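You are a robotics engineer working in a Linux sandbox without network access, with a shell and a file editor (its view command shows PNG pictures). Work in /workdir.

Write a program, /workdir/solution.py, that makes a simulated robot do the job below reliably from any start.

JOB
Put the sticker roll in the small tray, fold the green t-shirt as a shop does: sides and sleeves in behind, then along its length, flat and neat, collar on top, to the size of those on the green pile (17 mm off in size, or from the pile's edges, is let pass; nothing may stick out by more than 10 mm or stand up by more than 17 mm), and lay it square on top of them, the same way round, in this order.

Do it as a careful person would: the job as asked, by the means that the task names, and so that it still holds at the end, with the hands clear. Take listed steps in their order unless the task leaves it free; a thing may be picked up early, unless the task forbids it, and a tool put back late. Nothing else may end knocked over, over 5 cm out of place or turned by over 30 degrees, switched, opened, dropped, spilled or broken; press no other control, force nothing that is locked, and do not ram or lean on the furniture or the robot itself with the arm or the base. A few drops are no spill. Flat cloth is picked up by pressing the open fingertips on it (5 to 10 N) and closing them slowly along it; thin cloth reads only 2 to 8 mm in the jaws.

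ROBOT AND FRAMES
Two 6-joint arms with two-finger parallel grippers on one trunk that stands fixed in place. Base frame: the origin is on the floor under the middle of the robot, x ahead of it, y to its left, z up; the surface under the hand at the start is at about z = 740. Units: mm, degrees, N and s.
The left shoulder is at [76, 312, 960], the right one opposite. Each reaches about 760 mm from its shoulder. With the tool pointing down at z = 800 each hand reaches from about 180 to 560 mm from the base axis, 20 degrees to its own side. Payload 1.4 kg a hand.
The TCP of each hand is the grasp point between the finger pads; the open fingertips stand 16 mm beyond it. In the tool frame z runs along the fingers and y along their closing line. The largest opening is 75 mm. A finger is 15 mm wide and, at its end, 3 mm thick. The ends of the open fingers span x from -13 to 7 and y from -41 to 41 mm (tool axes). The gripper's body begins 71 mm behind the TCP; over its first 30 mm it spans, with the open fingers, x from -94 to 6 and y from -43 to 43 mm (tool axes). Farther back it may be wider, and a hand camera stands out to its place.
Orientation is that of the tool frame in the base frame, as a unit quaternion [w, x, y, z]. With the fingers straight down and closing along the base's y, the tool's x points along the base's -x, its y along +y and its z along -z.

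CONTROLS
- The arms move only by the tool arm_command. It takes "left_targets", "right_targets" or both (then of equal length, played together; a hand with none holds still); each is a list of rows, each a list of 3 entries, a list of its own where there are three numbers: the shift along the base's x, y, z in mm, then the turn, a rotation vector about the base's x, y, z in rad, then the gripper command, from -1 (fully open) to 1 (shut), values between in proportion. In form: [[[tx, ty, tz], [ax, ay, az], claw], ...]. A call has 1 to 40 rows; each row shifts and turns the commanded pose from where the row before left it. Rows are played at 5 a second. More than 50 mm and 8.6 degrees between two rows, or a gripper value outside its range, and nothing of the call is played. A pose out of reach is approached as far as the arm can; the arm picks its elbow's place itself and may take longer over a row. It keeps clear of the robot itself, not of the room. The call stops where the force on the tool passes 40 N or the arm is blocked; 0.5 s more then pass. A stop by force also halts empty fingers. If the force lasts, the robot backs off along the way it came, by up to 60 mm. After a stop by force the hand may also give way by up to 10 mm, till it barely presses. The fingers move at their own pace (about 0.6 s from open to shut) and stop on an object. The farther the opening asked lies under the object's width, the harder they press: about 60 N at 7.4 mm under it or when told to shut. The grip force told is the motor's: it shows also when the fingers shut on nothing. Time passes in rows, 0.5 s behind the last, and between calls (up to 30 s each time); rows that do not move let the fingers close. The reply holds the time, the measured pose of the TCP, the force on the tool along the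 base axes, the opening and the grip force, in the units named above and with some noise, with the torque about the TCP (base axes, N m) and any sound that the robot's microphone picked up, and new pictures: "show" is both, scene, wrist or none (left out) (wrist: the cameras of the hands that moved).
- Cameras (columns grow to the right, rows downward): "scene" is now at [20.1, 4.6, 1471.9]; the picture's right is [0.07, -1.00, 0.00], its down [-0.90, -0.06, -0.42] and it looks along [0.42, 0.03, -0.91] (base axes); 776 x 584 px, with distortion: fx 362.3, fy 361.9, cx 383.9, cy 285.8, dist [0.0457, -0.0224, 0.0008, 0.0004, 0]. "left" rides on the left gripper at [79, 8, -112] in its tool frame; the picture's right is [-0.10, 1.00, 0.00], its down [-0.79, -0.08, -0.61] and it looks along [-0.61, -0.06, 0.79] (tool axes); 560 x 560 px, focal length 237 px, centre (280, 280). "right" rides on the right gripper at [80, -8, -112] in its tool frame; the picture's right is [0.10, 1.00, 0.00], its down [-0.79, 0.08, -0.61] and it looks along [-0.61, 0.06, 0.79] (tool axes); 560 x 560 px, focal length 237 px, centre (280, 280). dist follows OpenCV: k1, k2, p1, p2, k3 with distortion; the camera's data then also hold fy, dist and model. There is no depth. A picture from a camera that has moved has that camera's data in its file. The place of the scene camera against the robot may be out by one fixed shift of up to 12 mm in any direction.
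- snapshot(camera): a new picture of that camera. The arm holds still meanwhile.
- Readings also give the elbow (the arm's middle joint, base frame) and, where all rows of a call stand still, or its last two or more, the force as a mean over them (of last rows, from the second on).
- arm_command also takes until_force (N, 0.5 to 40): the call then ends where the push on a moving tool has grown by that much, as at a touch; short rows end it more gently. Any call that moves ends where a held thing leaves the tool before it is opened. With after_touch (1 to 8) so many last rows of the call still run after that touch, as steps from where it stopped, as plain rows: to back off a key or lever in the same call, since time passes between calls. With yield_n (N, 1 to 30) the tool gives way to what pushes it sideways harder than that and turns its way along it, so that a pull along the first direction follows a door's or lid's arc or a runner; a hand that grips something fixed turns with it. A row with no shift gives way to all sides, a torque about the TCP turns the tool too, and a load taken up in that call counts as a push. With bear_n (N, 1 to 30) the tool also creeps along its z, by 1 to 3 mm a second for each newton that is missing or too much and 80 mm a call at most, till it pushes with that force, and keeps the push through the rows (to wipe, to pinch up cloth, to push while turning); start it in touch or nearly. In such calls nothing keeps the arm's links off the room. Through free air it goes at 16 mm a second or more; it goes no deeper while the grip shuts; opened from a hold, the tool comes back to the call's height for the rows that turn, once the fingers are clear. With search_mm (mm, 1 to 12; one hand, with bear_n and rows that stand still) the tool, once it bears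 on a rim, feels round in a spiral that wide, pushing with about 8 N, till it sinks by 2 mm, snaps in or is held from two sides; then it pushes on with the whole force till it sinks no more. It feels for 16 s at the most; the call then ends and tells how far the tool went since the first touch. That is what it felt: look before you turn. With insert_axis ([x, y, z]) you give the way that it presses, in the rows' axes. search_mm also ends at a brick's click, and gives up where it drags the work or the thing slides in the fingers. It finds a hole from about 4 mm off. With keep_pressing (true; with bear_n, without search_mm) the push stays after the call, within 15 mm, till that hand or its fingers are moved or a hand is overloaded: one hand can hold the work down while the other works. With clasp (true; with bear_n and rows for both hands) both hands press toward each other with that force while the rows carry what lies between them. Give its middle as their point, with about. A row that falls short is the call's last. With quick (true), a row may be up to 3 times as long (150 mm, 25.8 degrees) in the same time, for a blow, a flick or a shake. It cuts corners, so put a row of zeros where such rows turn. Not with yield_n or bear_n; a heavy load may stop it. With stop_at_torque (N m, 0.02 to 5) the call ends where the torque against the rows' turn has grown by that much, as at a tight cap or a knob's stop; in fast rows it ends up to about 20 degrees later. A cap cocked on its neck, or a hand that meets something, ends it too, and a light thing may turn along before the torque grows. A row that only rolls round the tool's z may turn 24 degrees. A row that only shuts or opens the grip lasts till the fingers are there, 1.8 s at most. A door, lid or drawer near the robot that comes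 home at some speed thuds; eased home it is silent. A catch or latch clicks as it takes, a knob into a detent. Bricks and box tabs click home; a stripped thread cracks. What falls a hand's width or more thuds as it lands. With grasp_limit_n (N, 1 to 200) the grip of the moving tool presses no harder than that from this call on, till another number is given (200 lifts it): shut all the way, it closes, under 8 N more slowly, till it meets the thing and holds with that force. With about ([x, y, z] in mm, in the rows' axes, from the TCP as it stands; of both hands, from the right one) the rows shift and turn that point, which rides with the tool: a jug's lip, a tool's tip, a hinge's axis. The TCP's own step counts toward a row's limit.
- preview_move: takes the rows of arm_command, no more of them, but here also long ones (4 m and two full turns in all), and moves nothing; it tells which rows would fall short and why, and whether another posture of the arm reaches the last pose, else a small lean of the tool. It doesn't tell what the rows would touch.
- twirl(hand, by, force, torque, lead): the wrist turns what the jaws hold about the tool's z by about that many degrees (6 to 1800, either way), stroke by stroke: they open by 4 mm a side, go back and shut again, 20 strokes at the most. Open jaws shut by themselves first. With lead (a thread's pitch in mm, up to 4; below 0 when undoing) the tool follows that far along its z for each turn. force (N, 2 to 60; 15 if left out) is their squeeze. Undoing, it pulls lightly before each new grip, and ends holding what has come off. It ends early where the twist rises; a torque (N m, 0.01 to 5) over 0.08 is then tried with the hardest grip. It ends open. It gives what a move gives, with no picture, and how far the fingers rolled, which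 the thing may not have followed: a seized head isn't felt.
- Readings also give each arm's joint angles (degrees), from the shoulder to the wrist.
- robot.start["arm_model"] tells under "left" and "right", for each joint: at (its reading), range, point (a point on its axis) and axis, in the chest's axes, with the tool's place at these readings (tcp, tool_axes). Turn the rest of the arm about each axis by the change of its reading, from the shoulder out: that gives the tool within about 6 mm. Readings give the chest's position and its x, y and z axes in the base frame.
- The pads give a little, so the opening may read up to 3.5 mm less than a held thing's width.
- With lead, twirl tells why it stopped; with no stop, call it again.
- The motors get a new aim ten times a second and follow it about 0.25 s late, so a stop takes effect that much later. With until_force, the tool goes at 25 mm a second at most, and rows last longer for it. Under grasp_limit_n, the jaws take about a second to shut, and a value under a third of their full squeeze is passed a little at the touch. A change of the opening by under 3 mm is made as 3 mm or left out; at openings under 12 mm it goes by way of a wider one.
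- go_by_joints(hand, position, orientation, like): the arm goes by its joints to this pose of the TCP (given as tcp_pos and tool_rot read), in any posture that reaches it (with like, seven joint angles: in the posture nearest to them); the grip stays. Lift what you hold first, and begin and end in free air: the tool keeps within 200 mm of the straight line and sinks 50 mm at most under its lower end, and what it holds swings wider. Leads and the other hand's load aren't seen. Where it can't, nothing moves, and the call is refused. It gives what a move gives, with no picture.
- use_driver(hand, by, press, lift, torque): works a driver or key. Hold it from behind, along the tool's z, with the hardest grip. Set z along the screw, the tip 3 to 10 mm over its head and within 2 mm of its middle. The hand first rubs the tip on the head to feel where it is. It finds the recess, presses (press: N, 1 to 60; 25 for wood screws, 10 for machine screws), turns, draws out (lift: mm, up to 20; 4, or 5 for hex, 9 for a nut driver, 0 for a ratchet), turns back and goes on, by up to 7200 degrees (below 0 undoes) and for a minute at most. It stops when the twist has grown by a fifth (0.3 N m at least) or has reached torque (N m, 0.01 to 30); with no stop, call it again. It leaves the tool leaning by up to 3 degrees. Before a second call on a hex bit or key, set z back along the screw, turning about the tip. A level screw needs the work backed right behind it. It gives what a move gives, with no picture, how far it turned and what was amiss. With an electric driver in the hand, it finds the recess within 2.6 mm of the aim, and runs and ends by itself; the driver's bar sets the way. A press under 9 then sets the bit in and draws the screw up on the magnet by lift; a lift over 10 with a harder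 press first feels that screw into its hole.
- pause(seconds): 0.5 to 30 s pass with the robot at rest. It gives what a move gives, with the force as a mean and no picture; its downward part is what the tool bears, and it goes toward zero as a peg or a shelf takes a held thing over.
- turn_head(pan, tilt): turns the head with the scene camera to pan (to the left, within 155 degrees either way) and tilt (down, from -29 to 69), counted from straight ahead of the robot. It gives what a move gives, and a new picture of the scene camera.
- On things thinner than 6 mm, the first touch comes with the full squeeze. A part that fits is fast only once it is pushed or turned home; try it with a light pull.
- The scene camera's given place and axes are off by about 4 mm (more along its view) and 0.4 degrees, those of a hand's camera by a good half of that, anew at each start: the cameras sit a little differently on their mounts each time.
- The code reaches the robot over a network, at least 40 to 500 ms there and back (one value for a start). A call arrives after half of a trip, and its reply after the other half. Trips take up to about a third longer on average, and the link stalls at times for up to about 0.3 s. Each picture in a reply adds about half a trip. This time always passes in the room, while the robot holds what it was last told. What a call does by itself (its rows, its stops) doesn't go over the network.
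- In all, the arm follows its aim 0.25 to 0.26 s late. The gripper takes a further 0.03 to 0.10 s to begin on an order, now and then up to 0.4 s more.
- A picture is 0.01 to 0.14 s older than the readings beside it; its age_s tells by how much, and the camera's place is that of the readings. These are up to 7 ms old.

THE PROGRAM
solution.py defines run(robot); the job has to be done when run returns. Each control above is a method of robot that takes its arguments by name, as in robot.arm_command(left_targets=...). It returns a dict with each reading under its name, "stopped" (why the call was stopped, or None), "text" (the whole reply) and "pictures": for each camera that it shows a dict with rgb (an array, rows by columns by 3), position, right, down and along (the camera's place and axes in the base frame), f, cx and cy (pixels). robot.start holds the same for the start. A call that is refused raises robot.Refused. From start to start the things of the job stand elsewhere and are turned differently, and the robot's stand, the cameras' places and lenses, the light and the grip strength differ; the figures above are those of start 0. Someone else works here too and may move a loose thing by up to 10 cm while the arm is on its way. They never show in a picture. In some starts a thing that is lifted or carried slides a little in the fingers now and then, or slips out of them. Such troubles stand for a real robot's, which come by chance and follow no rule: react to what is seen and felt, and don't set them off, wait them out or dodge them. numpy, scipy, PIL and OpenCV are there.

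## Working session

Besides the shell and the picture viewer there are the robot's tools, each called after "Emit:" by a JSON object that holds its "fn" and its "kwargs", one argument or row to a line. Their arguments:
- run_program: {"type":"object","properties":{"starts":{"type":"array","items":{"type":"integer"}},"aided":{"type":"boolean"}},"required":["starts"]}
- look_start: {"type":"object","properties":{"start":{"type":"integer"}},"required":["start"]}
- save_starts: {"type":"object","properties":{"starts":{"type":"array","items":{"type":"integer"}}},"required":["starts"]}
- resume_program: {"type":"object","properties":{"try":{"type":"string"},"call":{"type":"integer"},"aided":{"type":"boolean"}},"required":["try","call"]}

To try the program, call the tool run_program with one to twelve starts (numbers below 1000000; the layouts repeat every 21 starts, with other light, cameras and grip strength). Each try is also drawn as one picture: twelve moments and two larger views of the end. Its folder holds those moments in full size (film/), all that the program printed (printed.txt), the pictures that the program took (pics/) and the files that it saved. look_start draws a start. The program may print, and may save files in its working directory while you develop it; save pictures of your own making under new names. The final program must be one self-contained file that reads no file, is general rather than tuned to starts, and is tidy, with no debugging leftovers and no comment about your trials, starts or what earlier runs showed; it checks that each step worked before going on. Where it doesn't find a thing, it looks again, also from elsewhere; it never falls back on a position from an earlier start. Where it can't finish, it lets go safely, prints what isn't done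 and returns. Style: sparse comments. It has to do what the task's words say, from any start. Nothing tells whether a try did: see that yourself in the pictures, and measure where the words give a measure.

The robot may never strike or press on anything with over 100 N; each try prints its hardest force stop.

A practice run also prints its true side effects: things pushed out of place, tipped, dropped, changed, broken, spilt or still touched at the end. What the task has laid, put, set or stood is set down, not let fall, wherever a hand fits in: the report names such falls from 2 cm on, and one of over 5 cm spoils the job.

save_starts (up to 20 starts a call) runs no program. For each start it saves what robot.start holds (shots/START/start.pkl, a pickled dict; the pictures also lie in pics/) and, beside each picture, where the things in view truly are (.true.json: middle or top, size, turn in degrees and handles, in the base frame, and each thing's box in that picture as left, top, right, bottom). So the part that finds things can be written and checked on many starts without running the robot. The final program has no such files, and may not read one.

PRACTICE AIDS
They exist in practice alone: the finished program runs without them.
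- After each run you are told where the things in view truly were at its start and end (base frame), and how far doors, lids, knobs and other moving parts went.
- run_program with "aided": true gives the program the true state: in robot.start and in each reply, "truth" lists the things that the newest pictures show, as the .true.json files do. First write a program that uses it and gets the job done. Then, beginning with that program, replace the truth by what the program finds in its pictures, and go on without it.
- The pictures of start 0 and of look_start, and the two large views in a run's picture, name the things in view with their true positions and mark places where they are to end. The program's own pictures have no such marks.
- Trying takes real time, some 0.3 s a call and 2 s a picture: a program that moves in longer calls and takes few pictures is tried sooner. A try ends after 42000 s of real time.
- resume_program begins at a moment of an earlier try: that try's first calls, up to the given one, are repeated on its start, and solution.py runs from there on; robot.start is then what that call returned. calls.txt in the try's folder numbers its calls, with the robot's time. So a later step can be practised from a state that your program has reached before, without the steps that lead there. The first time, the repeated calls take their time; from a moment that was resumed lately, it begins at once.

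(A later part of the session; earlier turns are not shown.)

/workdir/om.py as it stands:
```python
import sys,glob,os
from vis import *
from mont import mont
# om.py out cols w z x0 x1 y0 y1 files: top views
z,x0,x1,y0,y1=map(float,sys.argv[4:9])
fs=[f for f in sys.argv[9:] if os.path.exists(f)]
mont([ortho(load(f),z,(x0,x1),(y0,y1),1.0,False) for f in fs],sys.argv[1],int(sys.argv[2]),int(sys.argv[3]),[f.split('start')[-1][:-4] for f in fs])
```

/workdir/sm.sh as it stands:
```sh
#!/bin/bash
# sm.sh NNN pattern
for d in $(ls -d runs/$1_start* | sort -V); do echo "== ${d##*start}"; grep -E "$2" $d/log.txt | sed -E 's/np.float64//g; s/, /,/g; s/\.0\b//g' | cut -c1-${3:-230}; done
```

View /workdir/pics/m3.png

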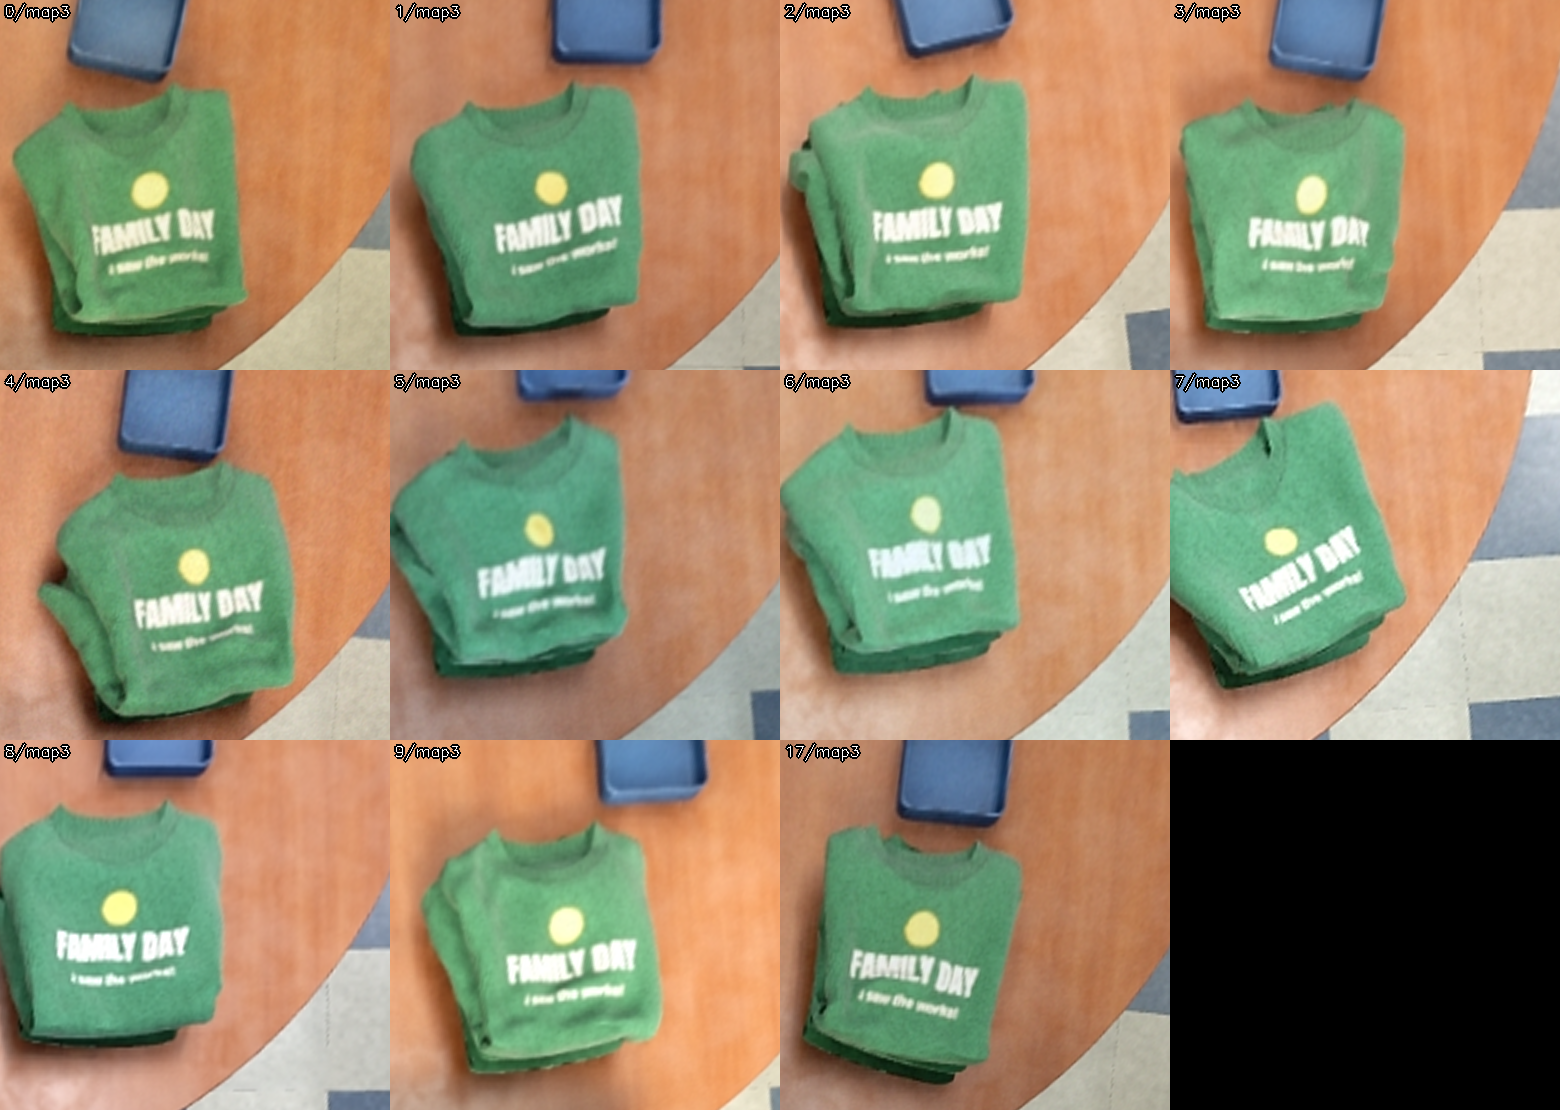

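View /workdir/pics/m2.png

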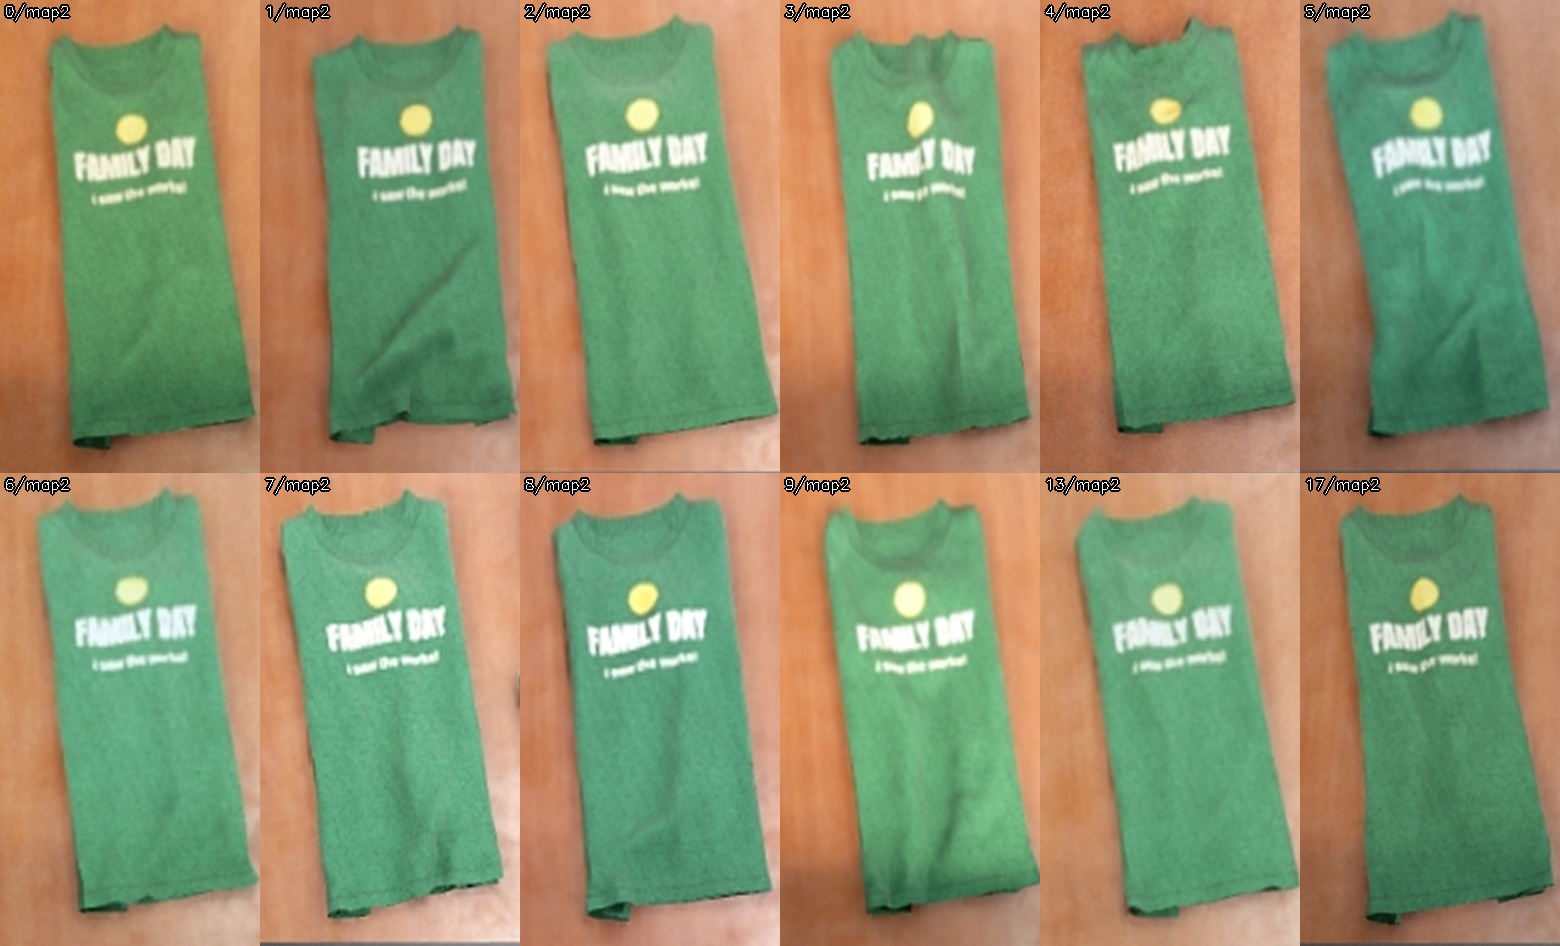

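View /workdir/pics/m1.png

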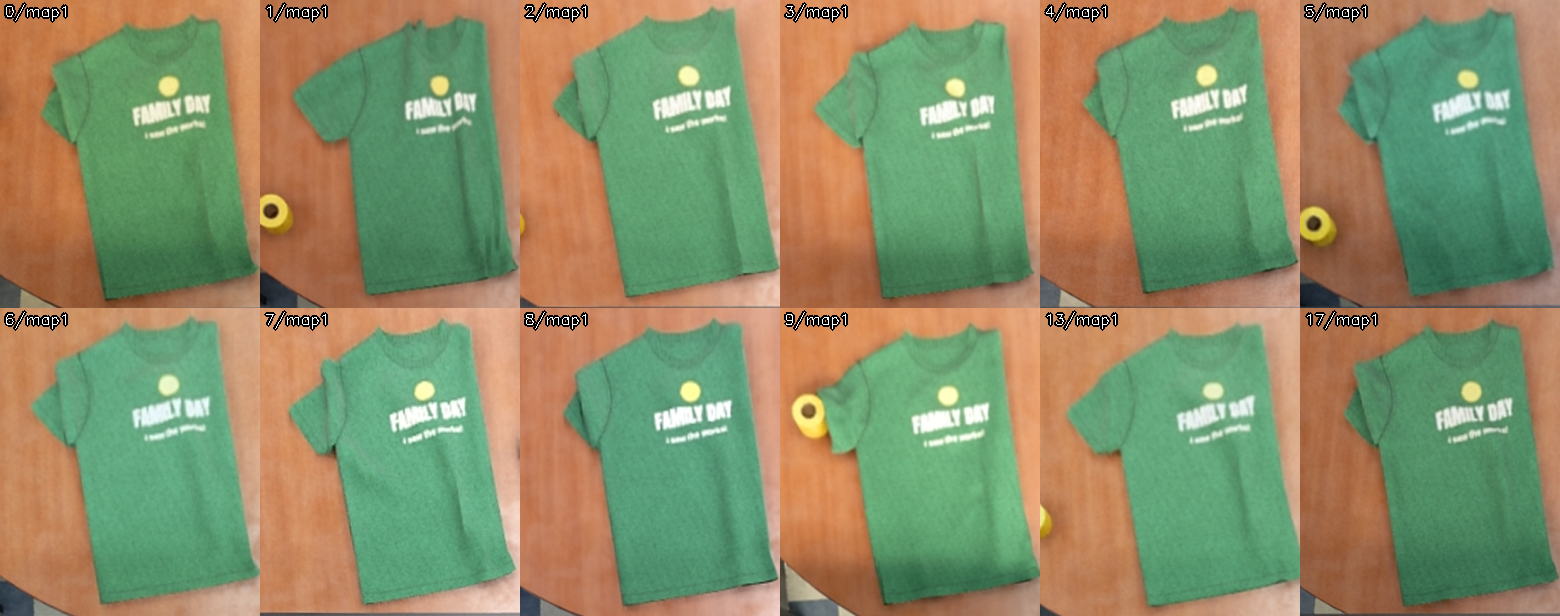

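```bash
cd /workdir && ls runs/017_start1 | tr '\n' ' '; cat mont.py; cat crop.py; python3 mont.py pics/a.png 4 400 $(for s in 1 4 17; do for n in c_press_left c_hang_left c_hang_right c_over_left; do echo runs/017_start$s/$n.png; done; done); ./sm.sh 017 'TRUTH (hang|over|half)' | cut -c1-190 | head -48
```

```text
a_down_left.json a_down_left.png a_down_right.json a_down_right.png a_free_left.json a_free_left.png a_free_right.json a_free_right.png a_press_left.json a_press_left.png a_press_right.json a_press_right.png a_top_left.json a_top_left.png a_top_right.json a_top_right.png a_top_scene.json a_top_scene.png b_down_left.json b_down_left.png b_down_right.json b_down_right.png b_free_left.json b_free_left.png b_free_right.json b_free_right.png b_press_left.json b_press_left.png b_press_right.json b_press_right.png b_top_left.json b_top_left.png b_top_right.json b_top_right.png b_top_scene.json b_top_scene.png c_down_left.json c_down_left.png c_down_right.json c_down_right.png c_down_scene.json c_down_scene.png c_free_left.json c_free_left.png c_free_right.json c_free_right.png c_half_left.json c_half_left.png c_half_right.json c_half_right.png c_half_scene.json c_half_scene.png c_hang_left.json c_hang_left.png c_hang_right.json c_hang_right.png c_hang_scene.json c_hang_scene.png c_over_left.json c_over_left.png c_over_right.json c_over_right.png c_over_scene.json c_over_scene.png c_press_left.json c_press_left.png c_press_right.json c_press_right.png calls.txt film film.png log.txt map0.json map0.png map1.json map1.png map2.json map2.png map2b.json map2b.png map3.json map3.png map4.json map4.png pics printed.txt push0_right.json push0_right.png push1_right.json push1_right.png side_left.json side_left.png side_right.json side_right.png solution.py import sys,cv2,numpy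 as np
def mont(files,out,cols=4,w=500,labels=None):
    ims=[]
    for i,f in enumerate(files):
        im=cv2.imread(f) if isinstance(f,str) else f
        h=int(im.shape[0]*w/im.shape[1])
        im=cv2.resize(im,(w,h),interpolation=cv2.INTER_AREA if w<im.shape[1] else cv2.INTER_CUBIC)
        lab=labels[i] if labels else (f[-28:] if isinstance(f,str) else str(i))
        cv2.putText(im,lab,(4,16),0,0.5,(0,0,0),3);cv2.putText(im,lab,(4,16),0,0.5,(255,255,255),1)
        ims.append(im)
    H=max(i.shape[0] for i in ims)
    rows=(len(ims)+cols-1)//cols
    o=np.zeros((rows*H,cols*w,3),np.uint8)
    for i,im in enumerate(ims):
        o[i//cols*H:i//cols*H+im.shape[0],i%cols*w:i%cols*w+w]=im
    cv2.imwrite(out,o)
if __name__=='__main__':
    mont(sys.argv[4:],sys.argv[1],int(sys.argv[2]),int(sys.argv[3]))
import sys,cv2
from mont import mont
from vis import *
# crop.py out cols w files...  (scene pictures, cropped round the work area)
ims=[]
for f in sys.argv[4:]:
    c=load(f)
    u=project(c,[460,-30,760]).astype(int)
    k=c['f']/362
    x0,y0=max(0,u[0]-int(220*k)),max(0,u[1]-int(160*k))
    ims.append(c['rgb'][y0:y0+int(300*k),x0:x0+int(440*k),::-1].copy())
mont(ims,sys.argv[1],int(sys.argv[2]),int(sys.argv[3]),[f[-22:] for f in sys.argv[4:]])
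== 0
TRUTH hang top 1026 c [426,-11,913] own [[401,63,801],[433,-66,820],[406,-13,852],[434,-18,844]] neck [461,-14,805] corners [[395,-109],[485,-100],[455,84],[366,72]]
TRUTH over top 1016 c [504,-265,912] own [[478,-201,802],[512,-305,808],[489,-259,851],[516,-278,851]] neck [535,-258,806] corners [[494,-358],[562,-344],[528,-163],[441,-180]]
TRUTH half top 902 c [440,-269,820] own [[477,-186,777],[500,-308,787],[448,-266,786],[497,-263,783]] neck [531,-260,751] corners [[401,-371],[549,-345],[481,-151],[380,-192]]
== 1
TRUTH hang top 1023 c [432,-27,912] own [[418,59,805],[426,-90,823],[429,-4,851],[451,-26,846]] neck [456,-43,798] corners [[403,-124],[479,-115],[473,64],[390,61]]
TRUTH over top 1017 c [518,-264,914] own [[501,-198,805],[519,-319,820],[514,-247,851],[538,-258,854]] neck [537,-270,804] corners [[510,-359],[575,-343],[528,-157],[464,-193]]
TRUTH half top 905 c [455,-273,822] own [[483,-172,770],[525,-317,776],[483,-251,785],[504,-260,787]] neck [530,-270,743] corners [[412,-367],[558,-354],[506,-170],[381,-199]]
== 2
TRUTH hang top 1024 c [429,-11,909] own [[407,76,799],[430,-87,817],[414,-7,855],[452,-26,848]] neck [454,-31,796] corners [[402,-119],[492,-84],[468,68],[375,84]]
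TRUTH over top 1006 c [514,-248,902] own [[490,-169,797],[523,-309,799],[503,-241,846],[541,-251,843]] neck [541,-253,792] corners [[501,-348],[587,-316],[546,-159],[455,-155]]
TRUTH half top 899 c [462,-259,820] own [[484,-159,742],[519,-317,780],[489,-249,793],[525,-262,788]] neck [528,-269,744] corners [[411,-351],[566,-349],[522,-163],[382,-181]]
== 3
TRUTH hang top 1027 c [450,-9,916] own [[434,89,797],[444,-38,819],[434,-6,854],[448,-19,852]] neck [483,-34,813] corners [[439,-90],[528,-111],[476,75],[398,77]]
TRUTH over top 1024 c [531,-245,920] own [[518,-167,808],[521,-279,809],[517,-244,849],[529,-259,870]] neck [563,-251,819] corners [[519,-329],[600,-341],[573,-153],[480,-170]]
TRUTH half top 914 c [463,-256,825] own [[500,-160,756],[518,-288,784],[502,-252,786],[513,-243,782]] neck [535,-282,758] corners [[410,-327],[533,-374],[541,-161],[399,-170]]
== 4
TRUTH hang top 1021 c [434,-9,908] own [[402,79,817],[435,-75,822],[429,-19,838],[447,-10,835]] neck [472,-24,790] corners [[399,-103],[498,-114],[470,73],[368,82]]
TRUTH over top 1021 c [490,-279,912] own [[465,-202,821],[500,-340,817],[485,-290,838],[495,-278,844]] neck [519,-282,797] corners [[478,-372],[559,-368],[517,-185],[432,-189]]
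TRUTH half top 912 c [427,-301,822] own [[412,-187,743],[484,-352,783],[467,-300,782],[474,-287,782]] neck [510,-305,742] corners [[394,-393],[528,-398],[458,-187],[346,-216]]
== 5
TRUTH hang top 1024 c [432,6,914] own [[399,100,803],[436,-33,818],[419,24,861],[450,11,839]] neck [462,-7,805] corners [[407,-77],[503,-77],[465,104],[383,103]]
TRUTH over top 1010 c [531,-231,907] own [[500,-142,799],[543,-260,803],[520,-217,851],[549,-219,840]] neck [564,-234,804] corners [[516,-320],[611,-303],[556,-123],[469,-147]]
TRUTH half top 900 c [473,-242,820] own [[485,-130,742],[553,-267,769],[498,-228,787],[532,-224,782]] neck [558,-249,752] corners [[420,-334],[576,-332],[515,-138],[407,-163]]
== 6
TRUTH hang top 1038 c [442,4,922] own [[418,79,814],[414,-12,839],[432,34,877],[453,-4,839]] neck [461,-15,806] corners [[495,-72],[498,67],[388,83],[380,-34]]
TRUTH over top 1012 c [549,-234,906] own [[524,-167,802],[531,-254,812],[543,-205,857],[566,-240,834]] neck [572,-241,791] corners [[542,-326],[616,-307],[595,-152],[485,-157]]
TRUTH half top 897 c [492,-242,817] own [[513,-146,742],[542,-247,784],[511,-203,794],[554,-233,768]] neck [572,-254,743] corners [[442,-343],[604,-326],[547,-132],[416,-177]]
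== 7
TRUTH hang top 1023 c [431,18,915] own [[417,96,803],[424,-48,815],[430,44,856],[438,40,842]] neck [454,23,806] corners [[400,-85],[486,-68],[465,130],[391,99]]
TRUTH over top 1015 c [522,-180,904] own [[487,-117,804],[537,-242,787],[515,-151,842],[527,-155,842]] neck [537,-150,803] corners [[522,-276],[583,-250],[525,-57],[477,-73]]
TRUTH half top 917 c [470,-208,827] own [[487,-120,767],[542,-242,783],[486,-167,800],[501,-166,795]] neck [533,-171,747] corners [[452,-318],[588,-264],[475,-84],[394,-149]]
== 8
TRUTH hang top 1026 c [443,-1,917] own [[420,93,816],[438,-42,815],[430,-8,847],[448,-11,856]] neck [476,-9,809] corners [[420,-87],[506,-106],[467,97],[384,101]]
TRUTH over top 1024 c [547,-230,919] own [[533,-141,814],[541,-270,813],[538,-241,849],[551,-242,863]] neck [572,-238,815] corners [[569,-345],[605,-336],[573,-132],[498,-131]]
TRUTH half top 911 c [477,-241,824] own [[508,-114,742],[536,-275,789],[522,-255,789],[523,-245,791]] neck [555,-250,746] corners [[430,-330],[564,-347],[508,-114],[428,-137]]
== 9
TRUTH hang top 1018 c [448,-14,908] own [[437,70,808],[427,-90,816],[430,8,843],[457,-38,846]] neck [481,-17,792] corners [[513,-108],[483,73],[405,85],[384,-86]]
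TRUTH over top 1013 c [530,-270,908] own [[514,-196,804],[523,-342,810],[515,-249,843],[544,-291,851]] neck [557,-268,796] corners [[594,-356],[566,-174],[481,-176],[480,-351]]
TRUTH half top 913 c [467,-285,823] own [[498,-179,751],[518,-342,783],[489,-263,786],[523,-293,788]] neck [533,-287,743] corners [[418,-370],[558,-381],[526,-183],[400,-211]]
== 13
== 17
TRUTH hang top 1022 c [427,8,915] own [[402,100,803],[417,-21,803],[409,-2,853],[438,-39,893]] neck [460,20,806] corners [[414,-73],[474,-68],[476,96],[372,98]]
TRUTH over top 1014 c [504,-299,910] own [[508,-237,784],[487,-332,798],[488,-306,854],[507,-341,876]] neck [533,-298,806] corners [[527,-387],[562,-225],[477,-223],[470,-378]]
TRUTH half top 910 c [449,-282,830] own [[513,-222,774],[490,-330,783],[471,-304,796],[475,-329,808]] neck [529,-296,757] corners [[507,-383],[550,-202],[410,-192],[374,-354]]
```

View /workdir/pics/a.png

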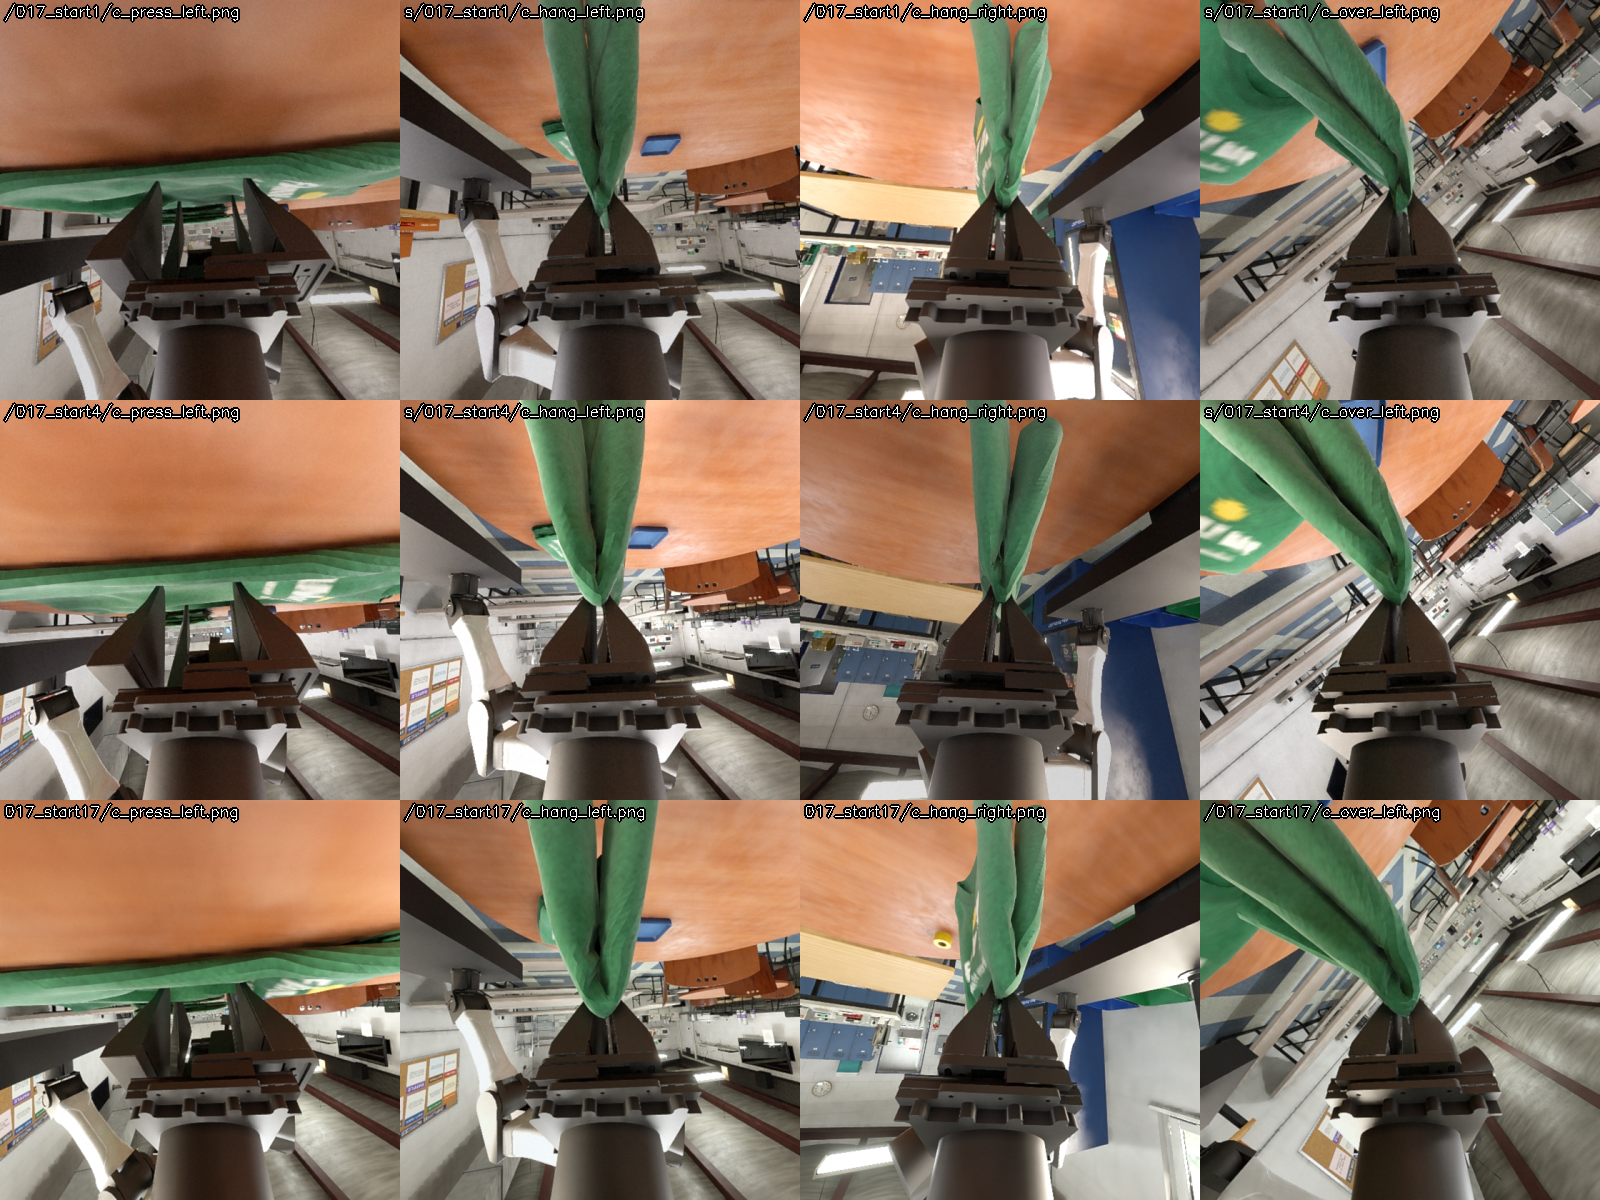

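```bash
cd /workdir && python3 mont.py pics/a.png 4 400 $(for s in 1 3 8 17; do for n in side_left side_right; do echo runs/017_start$s/$n.png; done; done); grep -h RAW runs/017_start1/log.txt; grep -h PUSH runs/017_start*/log.txt;  grep -h "PINCH c" runs/017_start*/log.txt
```

```text
RAW {'name': 'green t-shirt', 'centre': [388.0, -285.0, 794.0], 'corners': [[302.0, -387.0, 795.0], [513.0, -366.0, 791.0], [461.0, -164.0, 791.0], [277.0, -215.0, 810.0]], 'top_z': 818.0, 'own_corners': [[465.0, -180.0, 786.0], [488.0, -334.0, 790.0], [450.0, -261.0, 787.0], [454.0, -270.0, 799.0]], 'lies_open': 0.3, 'neck': [500.0, -275.0, 783.0]}
PUSH [ 3. 20.  0.] [0. 9. 0.] 4.456131619123078
PUSH [-15.  89.   0.] [-21.  88.   0.] 9.990513022546745
PUSH [-22.  50.   0.] [-7. 51.  0.] 7.936481001021391
PUSH [11. 38.  0.] [11. 31.  0.] -16.20860907110881
PUSH [-23.  77.   0.] [-20.  79.   0.] 8.031353235481983
PUSH [-43.  90.   0.] [-20.  94.   0.] 8.085054811035976
PUSH [-38.  87.   0.] [-14.  89.   0.] 8.724681994497566
PUSH [-24.  55.   0.] [-16.  45.   0.] 2.220221885081299
PUSH [-10. 150.   0.] [-12. 147.   0.] 10.116028785833082
PINCH c [('left', [2.0, -3.0, -2.0], [2.0, -9.0, -3.0], 5.3), ('right', [0.0, -1.0, -4.0], [4.0, 3.0, -4.0], 6.8)]
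PINCH c [('left', [3.0, -1.0, -2.0], [6.0, -7.0, -2.0], 6.7), ('right', [-0.0, -0.0, -5.0], [6.0, 5.0, -5.0], 8.1)]
PINCH c [('left', [10.0, -11.0, -3.0], [15.0, -22.0, 7.0], 0.9), ('right', [1.0, -0.0, -4.0], [4.0, 5.0, 1.0], 7.1)]
PINCH c [('left', [9.0, -10.0, -1.0], [20.0, -15.0, -2.0], 6.8), ('right', [1.0, 0.0, -6.0], [13.0, 9.0, -6.0], 6.8)]
PINCH c [('left', [6.0, -8.0, 0.0], [7.0, -12.0, 0.0], 4.8), ('right', [0.0, 2.0, -4.0], [5.0, 7.0, -4.0], 5.2)]
PINCH c [('left', [6.0, -9.0, 7.0], [10.0, -16.0, 14.0], 6.8), ('right', [2.0, -0.0, -3.0], [9.0, 8.0, 1.0], 6.8)]
PINCH c [('left', [-3.0, -1.0, -12.0], [1.0, -6.0, -11.0], 5.1), ('right', [-2.0, -2.0, -7.0], [3.0, 3.0, -7.0], 6.2)]
PINCH c [('left', [3.0, -5.0, -3.0], [5.0, -12.0, -3.0], 6.3), ('right', [1.0, -0.0, -6.0], [6.0, 6.0, -6.0], 6.3)]
PINCH c [('left', [9.0, -8.0, -0.0], [14.0, -19.0, 8.0], 5.2), ('right', [-4.0, -2.0, -9.0], [6.0, 6.0, -4.0], 6.0)]
PINCH c [('left', [3.0, -4.0, -3.0], [6.0, -10.0, -3.0], 6.1), ('right', [0.0, -1.0, -9.0], [3.0, 5.0, -9.0], 4.9)]
PINCH c [('left', [1.0, -2.0, -10.0], [12.0, -14.0, -3.0], 5.2), ('right', [0.0, -1.0, -7.0], [13.0, 9.0, -2.0], 6.3)]
PINCH c [('left', [0.0, -2.0, -8.0], [3.0, -9.0, -8.0], 5.5), ('right', [-0.0, 0.0, -6.0], [5.0, 6.0, -6.0], 5.9)]
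```

View /workdir/pics/a.png

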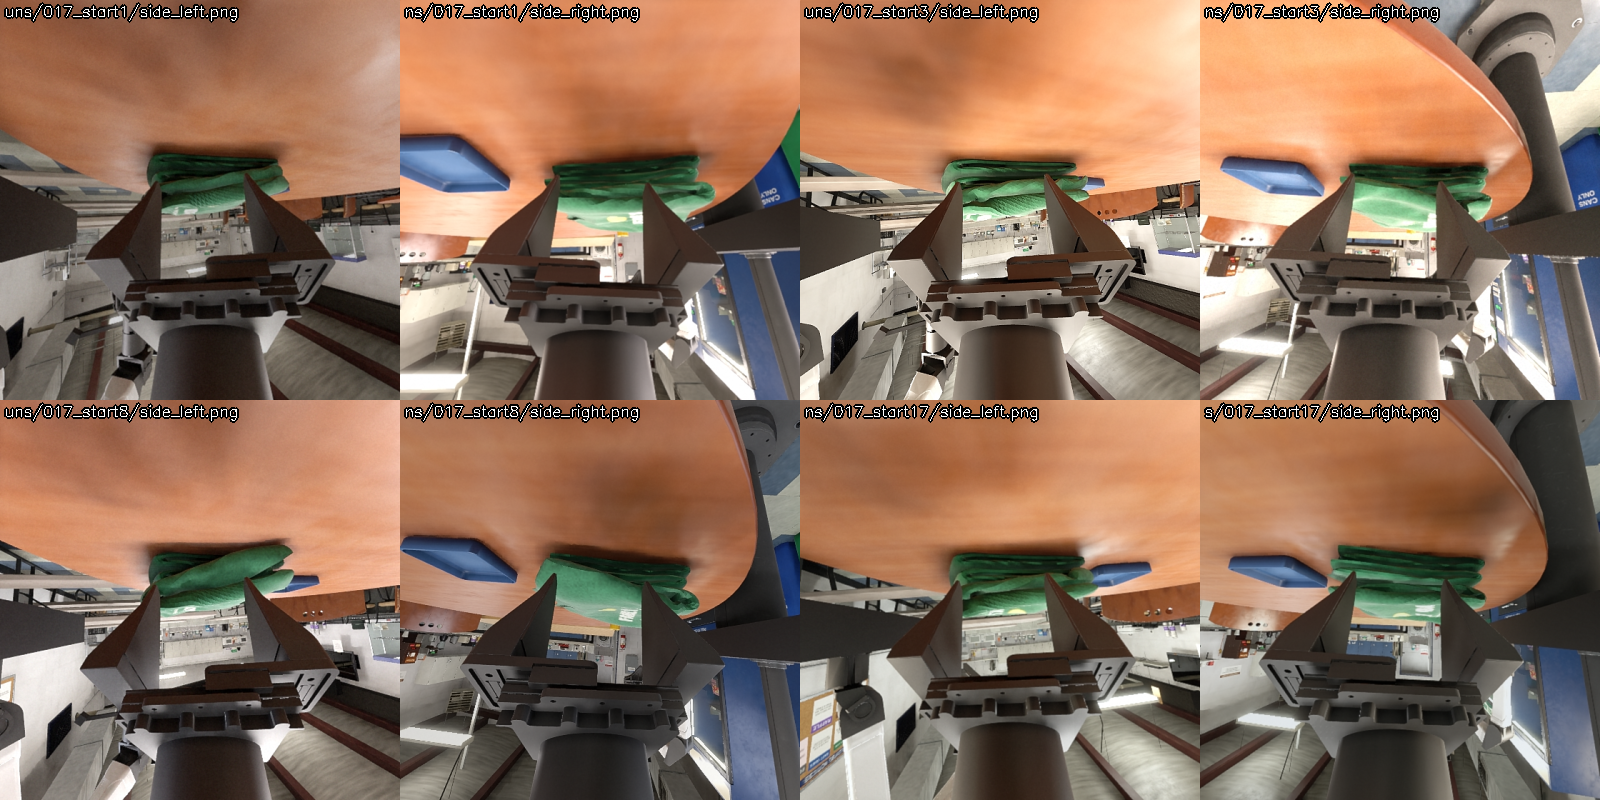

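```bash
cd /workdir && python3 sum.py 016;  grep -h "PINCH c" $(ls runs/016_start*/log.txt | sort -V)
```

```text
0 inset 36 mid_open 45 mid_force 7 high1 250 rows 5 taut 1 mid_taut 3 
   a 3.4/4.2 w[264,259,255] sp-38 len439 own[126,-86,8,125] top766 b 3.4/3.8 w[178,179,176,171,177] sp4 len434 own[39,-49,57,-30] top773 
   c 6.1/4.2 END top 816 [[-110,-83],[93,-113],[78,109],[-114,81]] own [[61,124],[74,-91],[53,17],[64,2]] neck [111,-6] centre [-7,2]  lack0 prev0 short0
1 inset 48 mid_open 45 mid_force 7 high1 345 rows 5 taut 1 mid_taut 3 
   a 3.3/4.1 w[250,250,250] sp-41 len443 own[116,-86,12,159] top763 b 4.4/4.1 w[182,172,172,174,178] sp-10 len433 own[66,-46,57,-43] top771 
   c 4.1/5.5 END top 823 [[-125,-81],[80,-131],[86,82],[-110,91]] own [[65,69],[50,-92],[60,10],[46,15]] neck [101,-24] centre [-16,-9]  lack0 prev2 short0
2 inset 58 mid_open 45 mid_force 7 high1 250 rows 10 taut 1 mid_taut 3 
   a 4.2/4.0 w[253,249,250] sp-41 len448 own[122,-77,11,64] top767 b 3.8/3.8 w[187,187,180,179,180] sp0 len440 own[87,-52,54,-50] top779 
   c 3.6/4.8 END top 828 [[64,-123],[82,118],[-93,81],[-127,-73]] own [[38,92],[47,-75],[25,17],[97,45]] neck [93,-43] centre [-10,-1]  lack0 prev1 short1
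3 inset 36 mid_open 70 mid_force 7 high1 345 rows 10 taut 1 mid_taut 3 
   a 3.7/4.0 w[251,252,254] sp-35 len445 own[127,-63,20,176] top770 b 4.0/3.7 w[183,176,172,173,171] sp4 len428 own[70,-36,62,-17] top777 
   c 6.5/5.6 END top 819 [[83,-118],[100,82],[-111,94],[-119,-80]] own [[58,113],[63,-88],[64,5],[44,20]] neck [108,-3] centre [-14,5]  lack0 prev0 short0
4 inset 48 mid_open 70 mid_force 7 high1 250 rows 5 taut 5 mid_taut 3 
   a 3.9/3.5 w[247,248,255] sp-40 len436 own[108,-65,-2,133] top768 b 3.9/3.9 w[186,184,179,175,178] sp5 len430 own[57,-31,54,-1] top775 
   c 5.1/6.6 END top 823 [[-137,-82],[69,-130],[84,93],[-94,103]] own [[71,78],[46,-67],[57,-5],[46,0]] neck [100,-26] centre [-16,-3]  lack0 prev2 short0
5 inset 58 mid_open 70 mid_force 7 high1 345 rows 5 taut 5 mid_taut 3 
   a 4.1/4.1 w[254,254,252] sp-40 len446 own[132,-58,28,166] top770 STOP stopped in row 16 (left hand): the arm was blocked (arm near the other arm); the commanded b 3.7/4.1 w[194,187,184,179,176] sp-10 len433 own[66,-28,69,-27] top771 
   c 4.4/7.4 END top 820 [[89,-120],[89,113],[-100,91],[-115,-83]] own [[49,72],[51,-72],[62,-12],[82,35]] neck [113,-35] centre [-5,-7]  lack0 prev3 short0
6 inset 36 mid_open 45 mid_force 13 high1 250 rows 10 taut 5 mid_taut 3 
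   a 3.7/4.0 w[255,253,253] sp-36 len443 own[130,-72,23,111] top764 b 4.0/3.9 w[187,176,172,172,180] sp-7 len438 own[52,-43,62,-24] top774 
   c 4.5/5.0 END top 823 [[-109,-79],[73,-125],[93,103],[-99,88]] own [[74,72],[80,-110],[42,-9],[65,-5]] neck [98,-27] centre [-7,-6]  lack0 prev2 short1
7 inset 48 mid_open 45 mid_force 13 high1 345 rows 10 taut 5 mid_taut 3 
   a 4.1/3.7 w[245,253,253] sp-36 len437 own[123,-65,16,201] top770 STOP stopped in row 16 (left hand): the arm was blocked (arm near the other arm); the commanded STOP stopped in row 2 (left hand): the arm was blocked (arm near the other arm); the commanded  b 3.7/4.1 w[197,193,183,180,180] sp1 len433 own[71,-48,67,-15] top766 
   c 3.6/4.9 END top 818 [[-116,-92],[89,-110],[78,114],[-97,96]] own [[41,94],[71,-68],[39,5],[65,56]] neck [112,-24] centre [-8,2]  lack0 prev8 short0
8 inset 58 mid_open 45 mid_force 13 high1 250 rows 5 taut 1 mid_taut 3 
   a 3.8/3.1 w[252,251,256] sp-38 len440 own[121,-67,7,149] top774 b 3.8/3.8 w[200,188,178,182,186] sp3 len439 own[71,-39,62,-3] top770 
   c 4.9/5.2 END top 825 [[86,-110],[76,97],[-103,91],[-121,-81]] own [[77,67],[58,-44],[42,5],[53,17]] neck [100,-11] centre [-13,4]  lack0 prev2 short0
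10 inset 36 mid_open 70 mid_force 13 high1 345 rows 5 taut 1 mid_taut 3 
   a 4.1/3.8 w[250,249,250] sp-38 len442 own[120,-80,13,152] top770 STOP stopped in row 3 (left hand): the arm was blocked (arm near the other arm); the commanded  STOP stopped in row 3 (left hand): the arm was blocked (arm near the other arm); the commanded  b 3.5/3.5 w[213,179,173,172,172] sp17 len432 own[91,-50,80,9] top769 
   c 6.8/7.6 END top 822 [[90,-121],[90,103],[-107,90],[-111,-92]] own [[54,120],[59,-62],[67,3],[38,3]] neck [109,-8] centre [-11,-3]  lack0 prev8 short0
12 inset 48 mid_open 70 mid_force 13 high1 250 rows 10 taut 1 mid_taut 3 
   a 3.5/4.1 w[255,254,253] sp-37 len446 own[130,-66,30,119] top763 b 4.1/4.1 w[191,175,167,164,169] sp1 len440 own[77,-48,78,-16] top775 
   c 7.5/8.1 END top 826 [[98,-119],[107,78],[-84,74],[-105,-77]] own [[61,7],[69,-53],[72,-12],[68,-24]] neck [114,-30] centre [-1,-10]  lack0 prev2 short0
13 inset 58 mid_open 70 mid_force 13 high1 345 rows 10 taut 1 mid_taut 3 
   a 3.9/4.6 w[260,257,257] sp-36 len440 own[120,-82,0,175] top766 STOP stopped in row 2 (left hand): the arm was blocked (arm near the other arm); the commanded  b 3.0/3.2 w[224,180,180,177,172] sp17 len434 own[116,-51,84,-25] top765 
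   c 5.3/6.4 END top 823 [[75,-130],[94,95],[-97,88],[-134,-80]] own [[54,68],[46,-101],[66,-4],[66,-9]] neck [105,-31] centre [-13,-14]  lack0 prev16 short1
PINCH c [('left', [2.0, -1.0, 3.0], 6.1), ('right', [4.0, 2.0, -0.0], 4.2)]
PINCH c [('left', [5.0, -2.0, 3.0], 4.1), ('right', [2.0, 0.0, -0.0], 5.5)]
PINCH c [('left', [2.0, -3.0, 1.0], 3.6), ('right', [3.0, -1.0, 6.0], 4.8)]
PINCH c [('left', [4.0, 1.0, 4.0], 6.5), ('right', [2.0, 2.0, -0.0], 5.6)]
PINCH c [('left', [5.0, -4.0, 2.0], 5.1), ('right', [4.0, 4.0, 1.0], 6.6)]
PINCH c [('left', [2.0, 0.0, 1.0], 4.4), ('right', [1.0, 2.0, 2.0], 7.4)]
PINCH c [('left', [7.0, -8.0, 5.0], 4.5), ('right', [8.0, -2.0, -2.0], 5.0)]
PINCH c [('left', [6.0, -5.0, 0.0], 3.6), ('right', [7.0, 3.0, -4.0], 4.9)]
PINCH c [('left', [1.0, -2.0, -4.0], 4.9), ('right', [9.0, 2.0, -0.0], 5.2)]
PINCH c [('left', [3.0, -5.0, -3.0], 6.8), ('right', [9.0, 6.0, 5.0], 7.6)]
PINCH c [('left', [5.0, -8.0, 0.0], 7.5), ('right', [8.0, 9.0, 2.0], 8.1)]
PINCH c [('left', [4.0, -1.0, 4.0], 5.3), ('right', [8.0, 10.0, 2.0], 6.4)]
```

```bash
cd /workdir && python3 om.py pics/a.png 4 380 795 150 650 -480 20 $(for s in 0 3 4 9; do echo runs/017_start$s/c_down_scene.png; done; for s in 0 3 4 9; do echo runs/017_start$s/c_half_scene.png; done); cat fake.py
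```

```text
# kinematic stand-in for the robot: python3 fake.py START
import sys,pickle,os,numpy as np
from vis import load
k=sys.argv[1]
os.makedirs('/tmp/fk',exist_ok=True); os.chdir('/tmp/fk')
exec(open('/workdir/solution.py').read())
class Fake:
    class Refused(Exception): pass
    def __init__(s):
        s.start=pickle.load(open('/workdir/shots/%s/start.pkl'%k,'rb'))
        l=pickle.load(open('/workdir/layouts.pkl','rb'))[int(k)]
        s.start['truth']=[dict(name='green t-shirt',centre=l['shirt'])]
        s.r={a:b for a,b in s.start.items() if a not in('truth',)}; s.r['stopped']=None; s.r['text']=''
        s.r['pictures']=dict(s.r['pictures'],scene=load('/workdir/runs/015_start%s/map0.png'%k))
    def turn_head(s,**k): return dict(s.r)
    def snapshot(s,**k): return dict(s.r)
    def pause(s,**k): return dict(s.r)
    def preview_move(s,**k): return {'text':''}
    def arm_command(s,**k):
        n=len(k.get('left_targets') or k.get('right_targets')); worst=(0,0,0)
        for i in range(n):
            poses={}
            for side in SIDES:
                w,x,y,z=s.r[side+'_tool_rot']; R=Rotation.from_quat([x,y,z,w]).as_matrix(); p=np.array(s.r[side+'_tcp_pos'])
                if side+'_targets' in k:
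                    d,r,c=k[side+'_targets'][i]; p=p+d; R=spin(r)@R
                    x,y,z,w=Rotation.from_matrix(R).as_quat()
                    s.r.update({side+'_tool_rot':[w,x,y,z],side+'_tcp_pos':p,side+'_gripper_width':max(4,(1-c)*37.5)})
                poses[side]=p+TIP*R[:,2],R
            sh=shortfalls(poses,{a:np.zeros(6) for a in SIDES},[],4)
            worst=max(worst,(round(sh.max(),1),int(sh.argmax()),i))
        s.r['time_s']+=0.2*n+0.8
        if worst[0]>0: dbg('   !! row lack',worst)
        return dict(s.r)
P['dry']=0.01
Arms.locate=lambda *a:True
dbg_pic=lambda *a:None
run(Fake())
print(open('log.txt').read())
```

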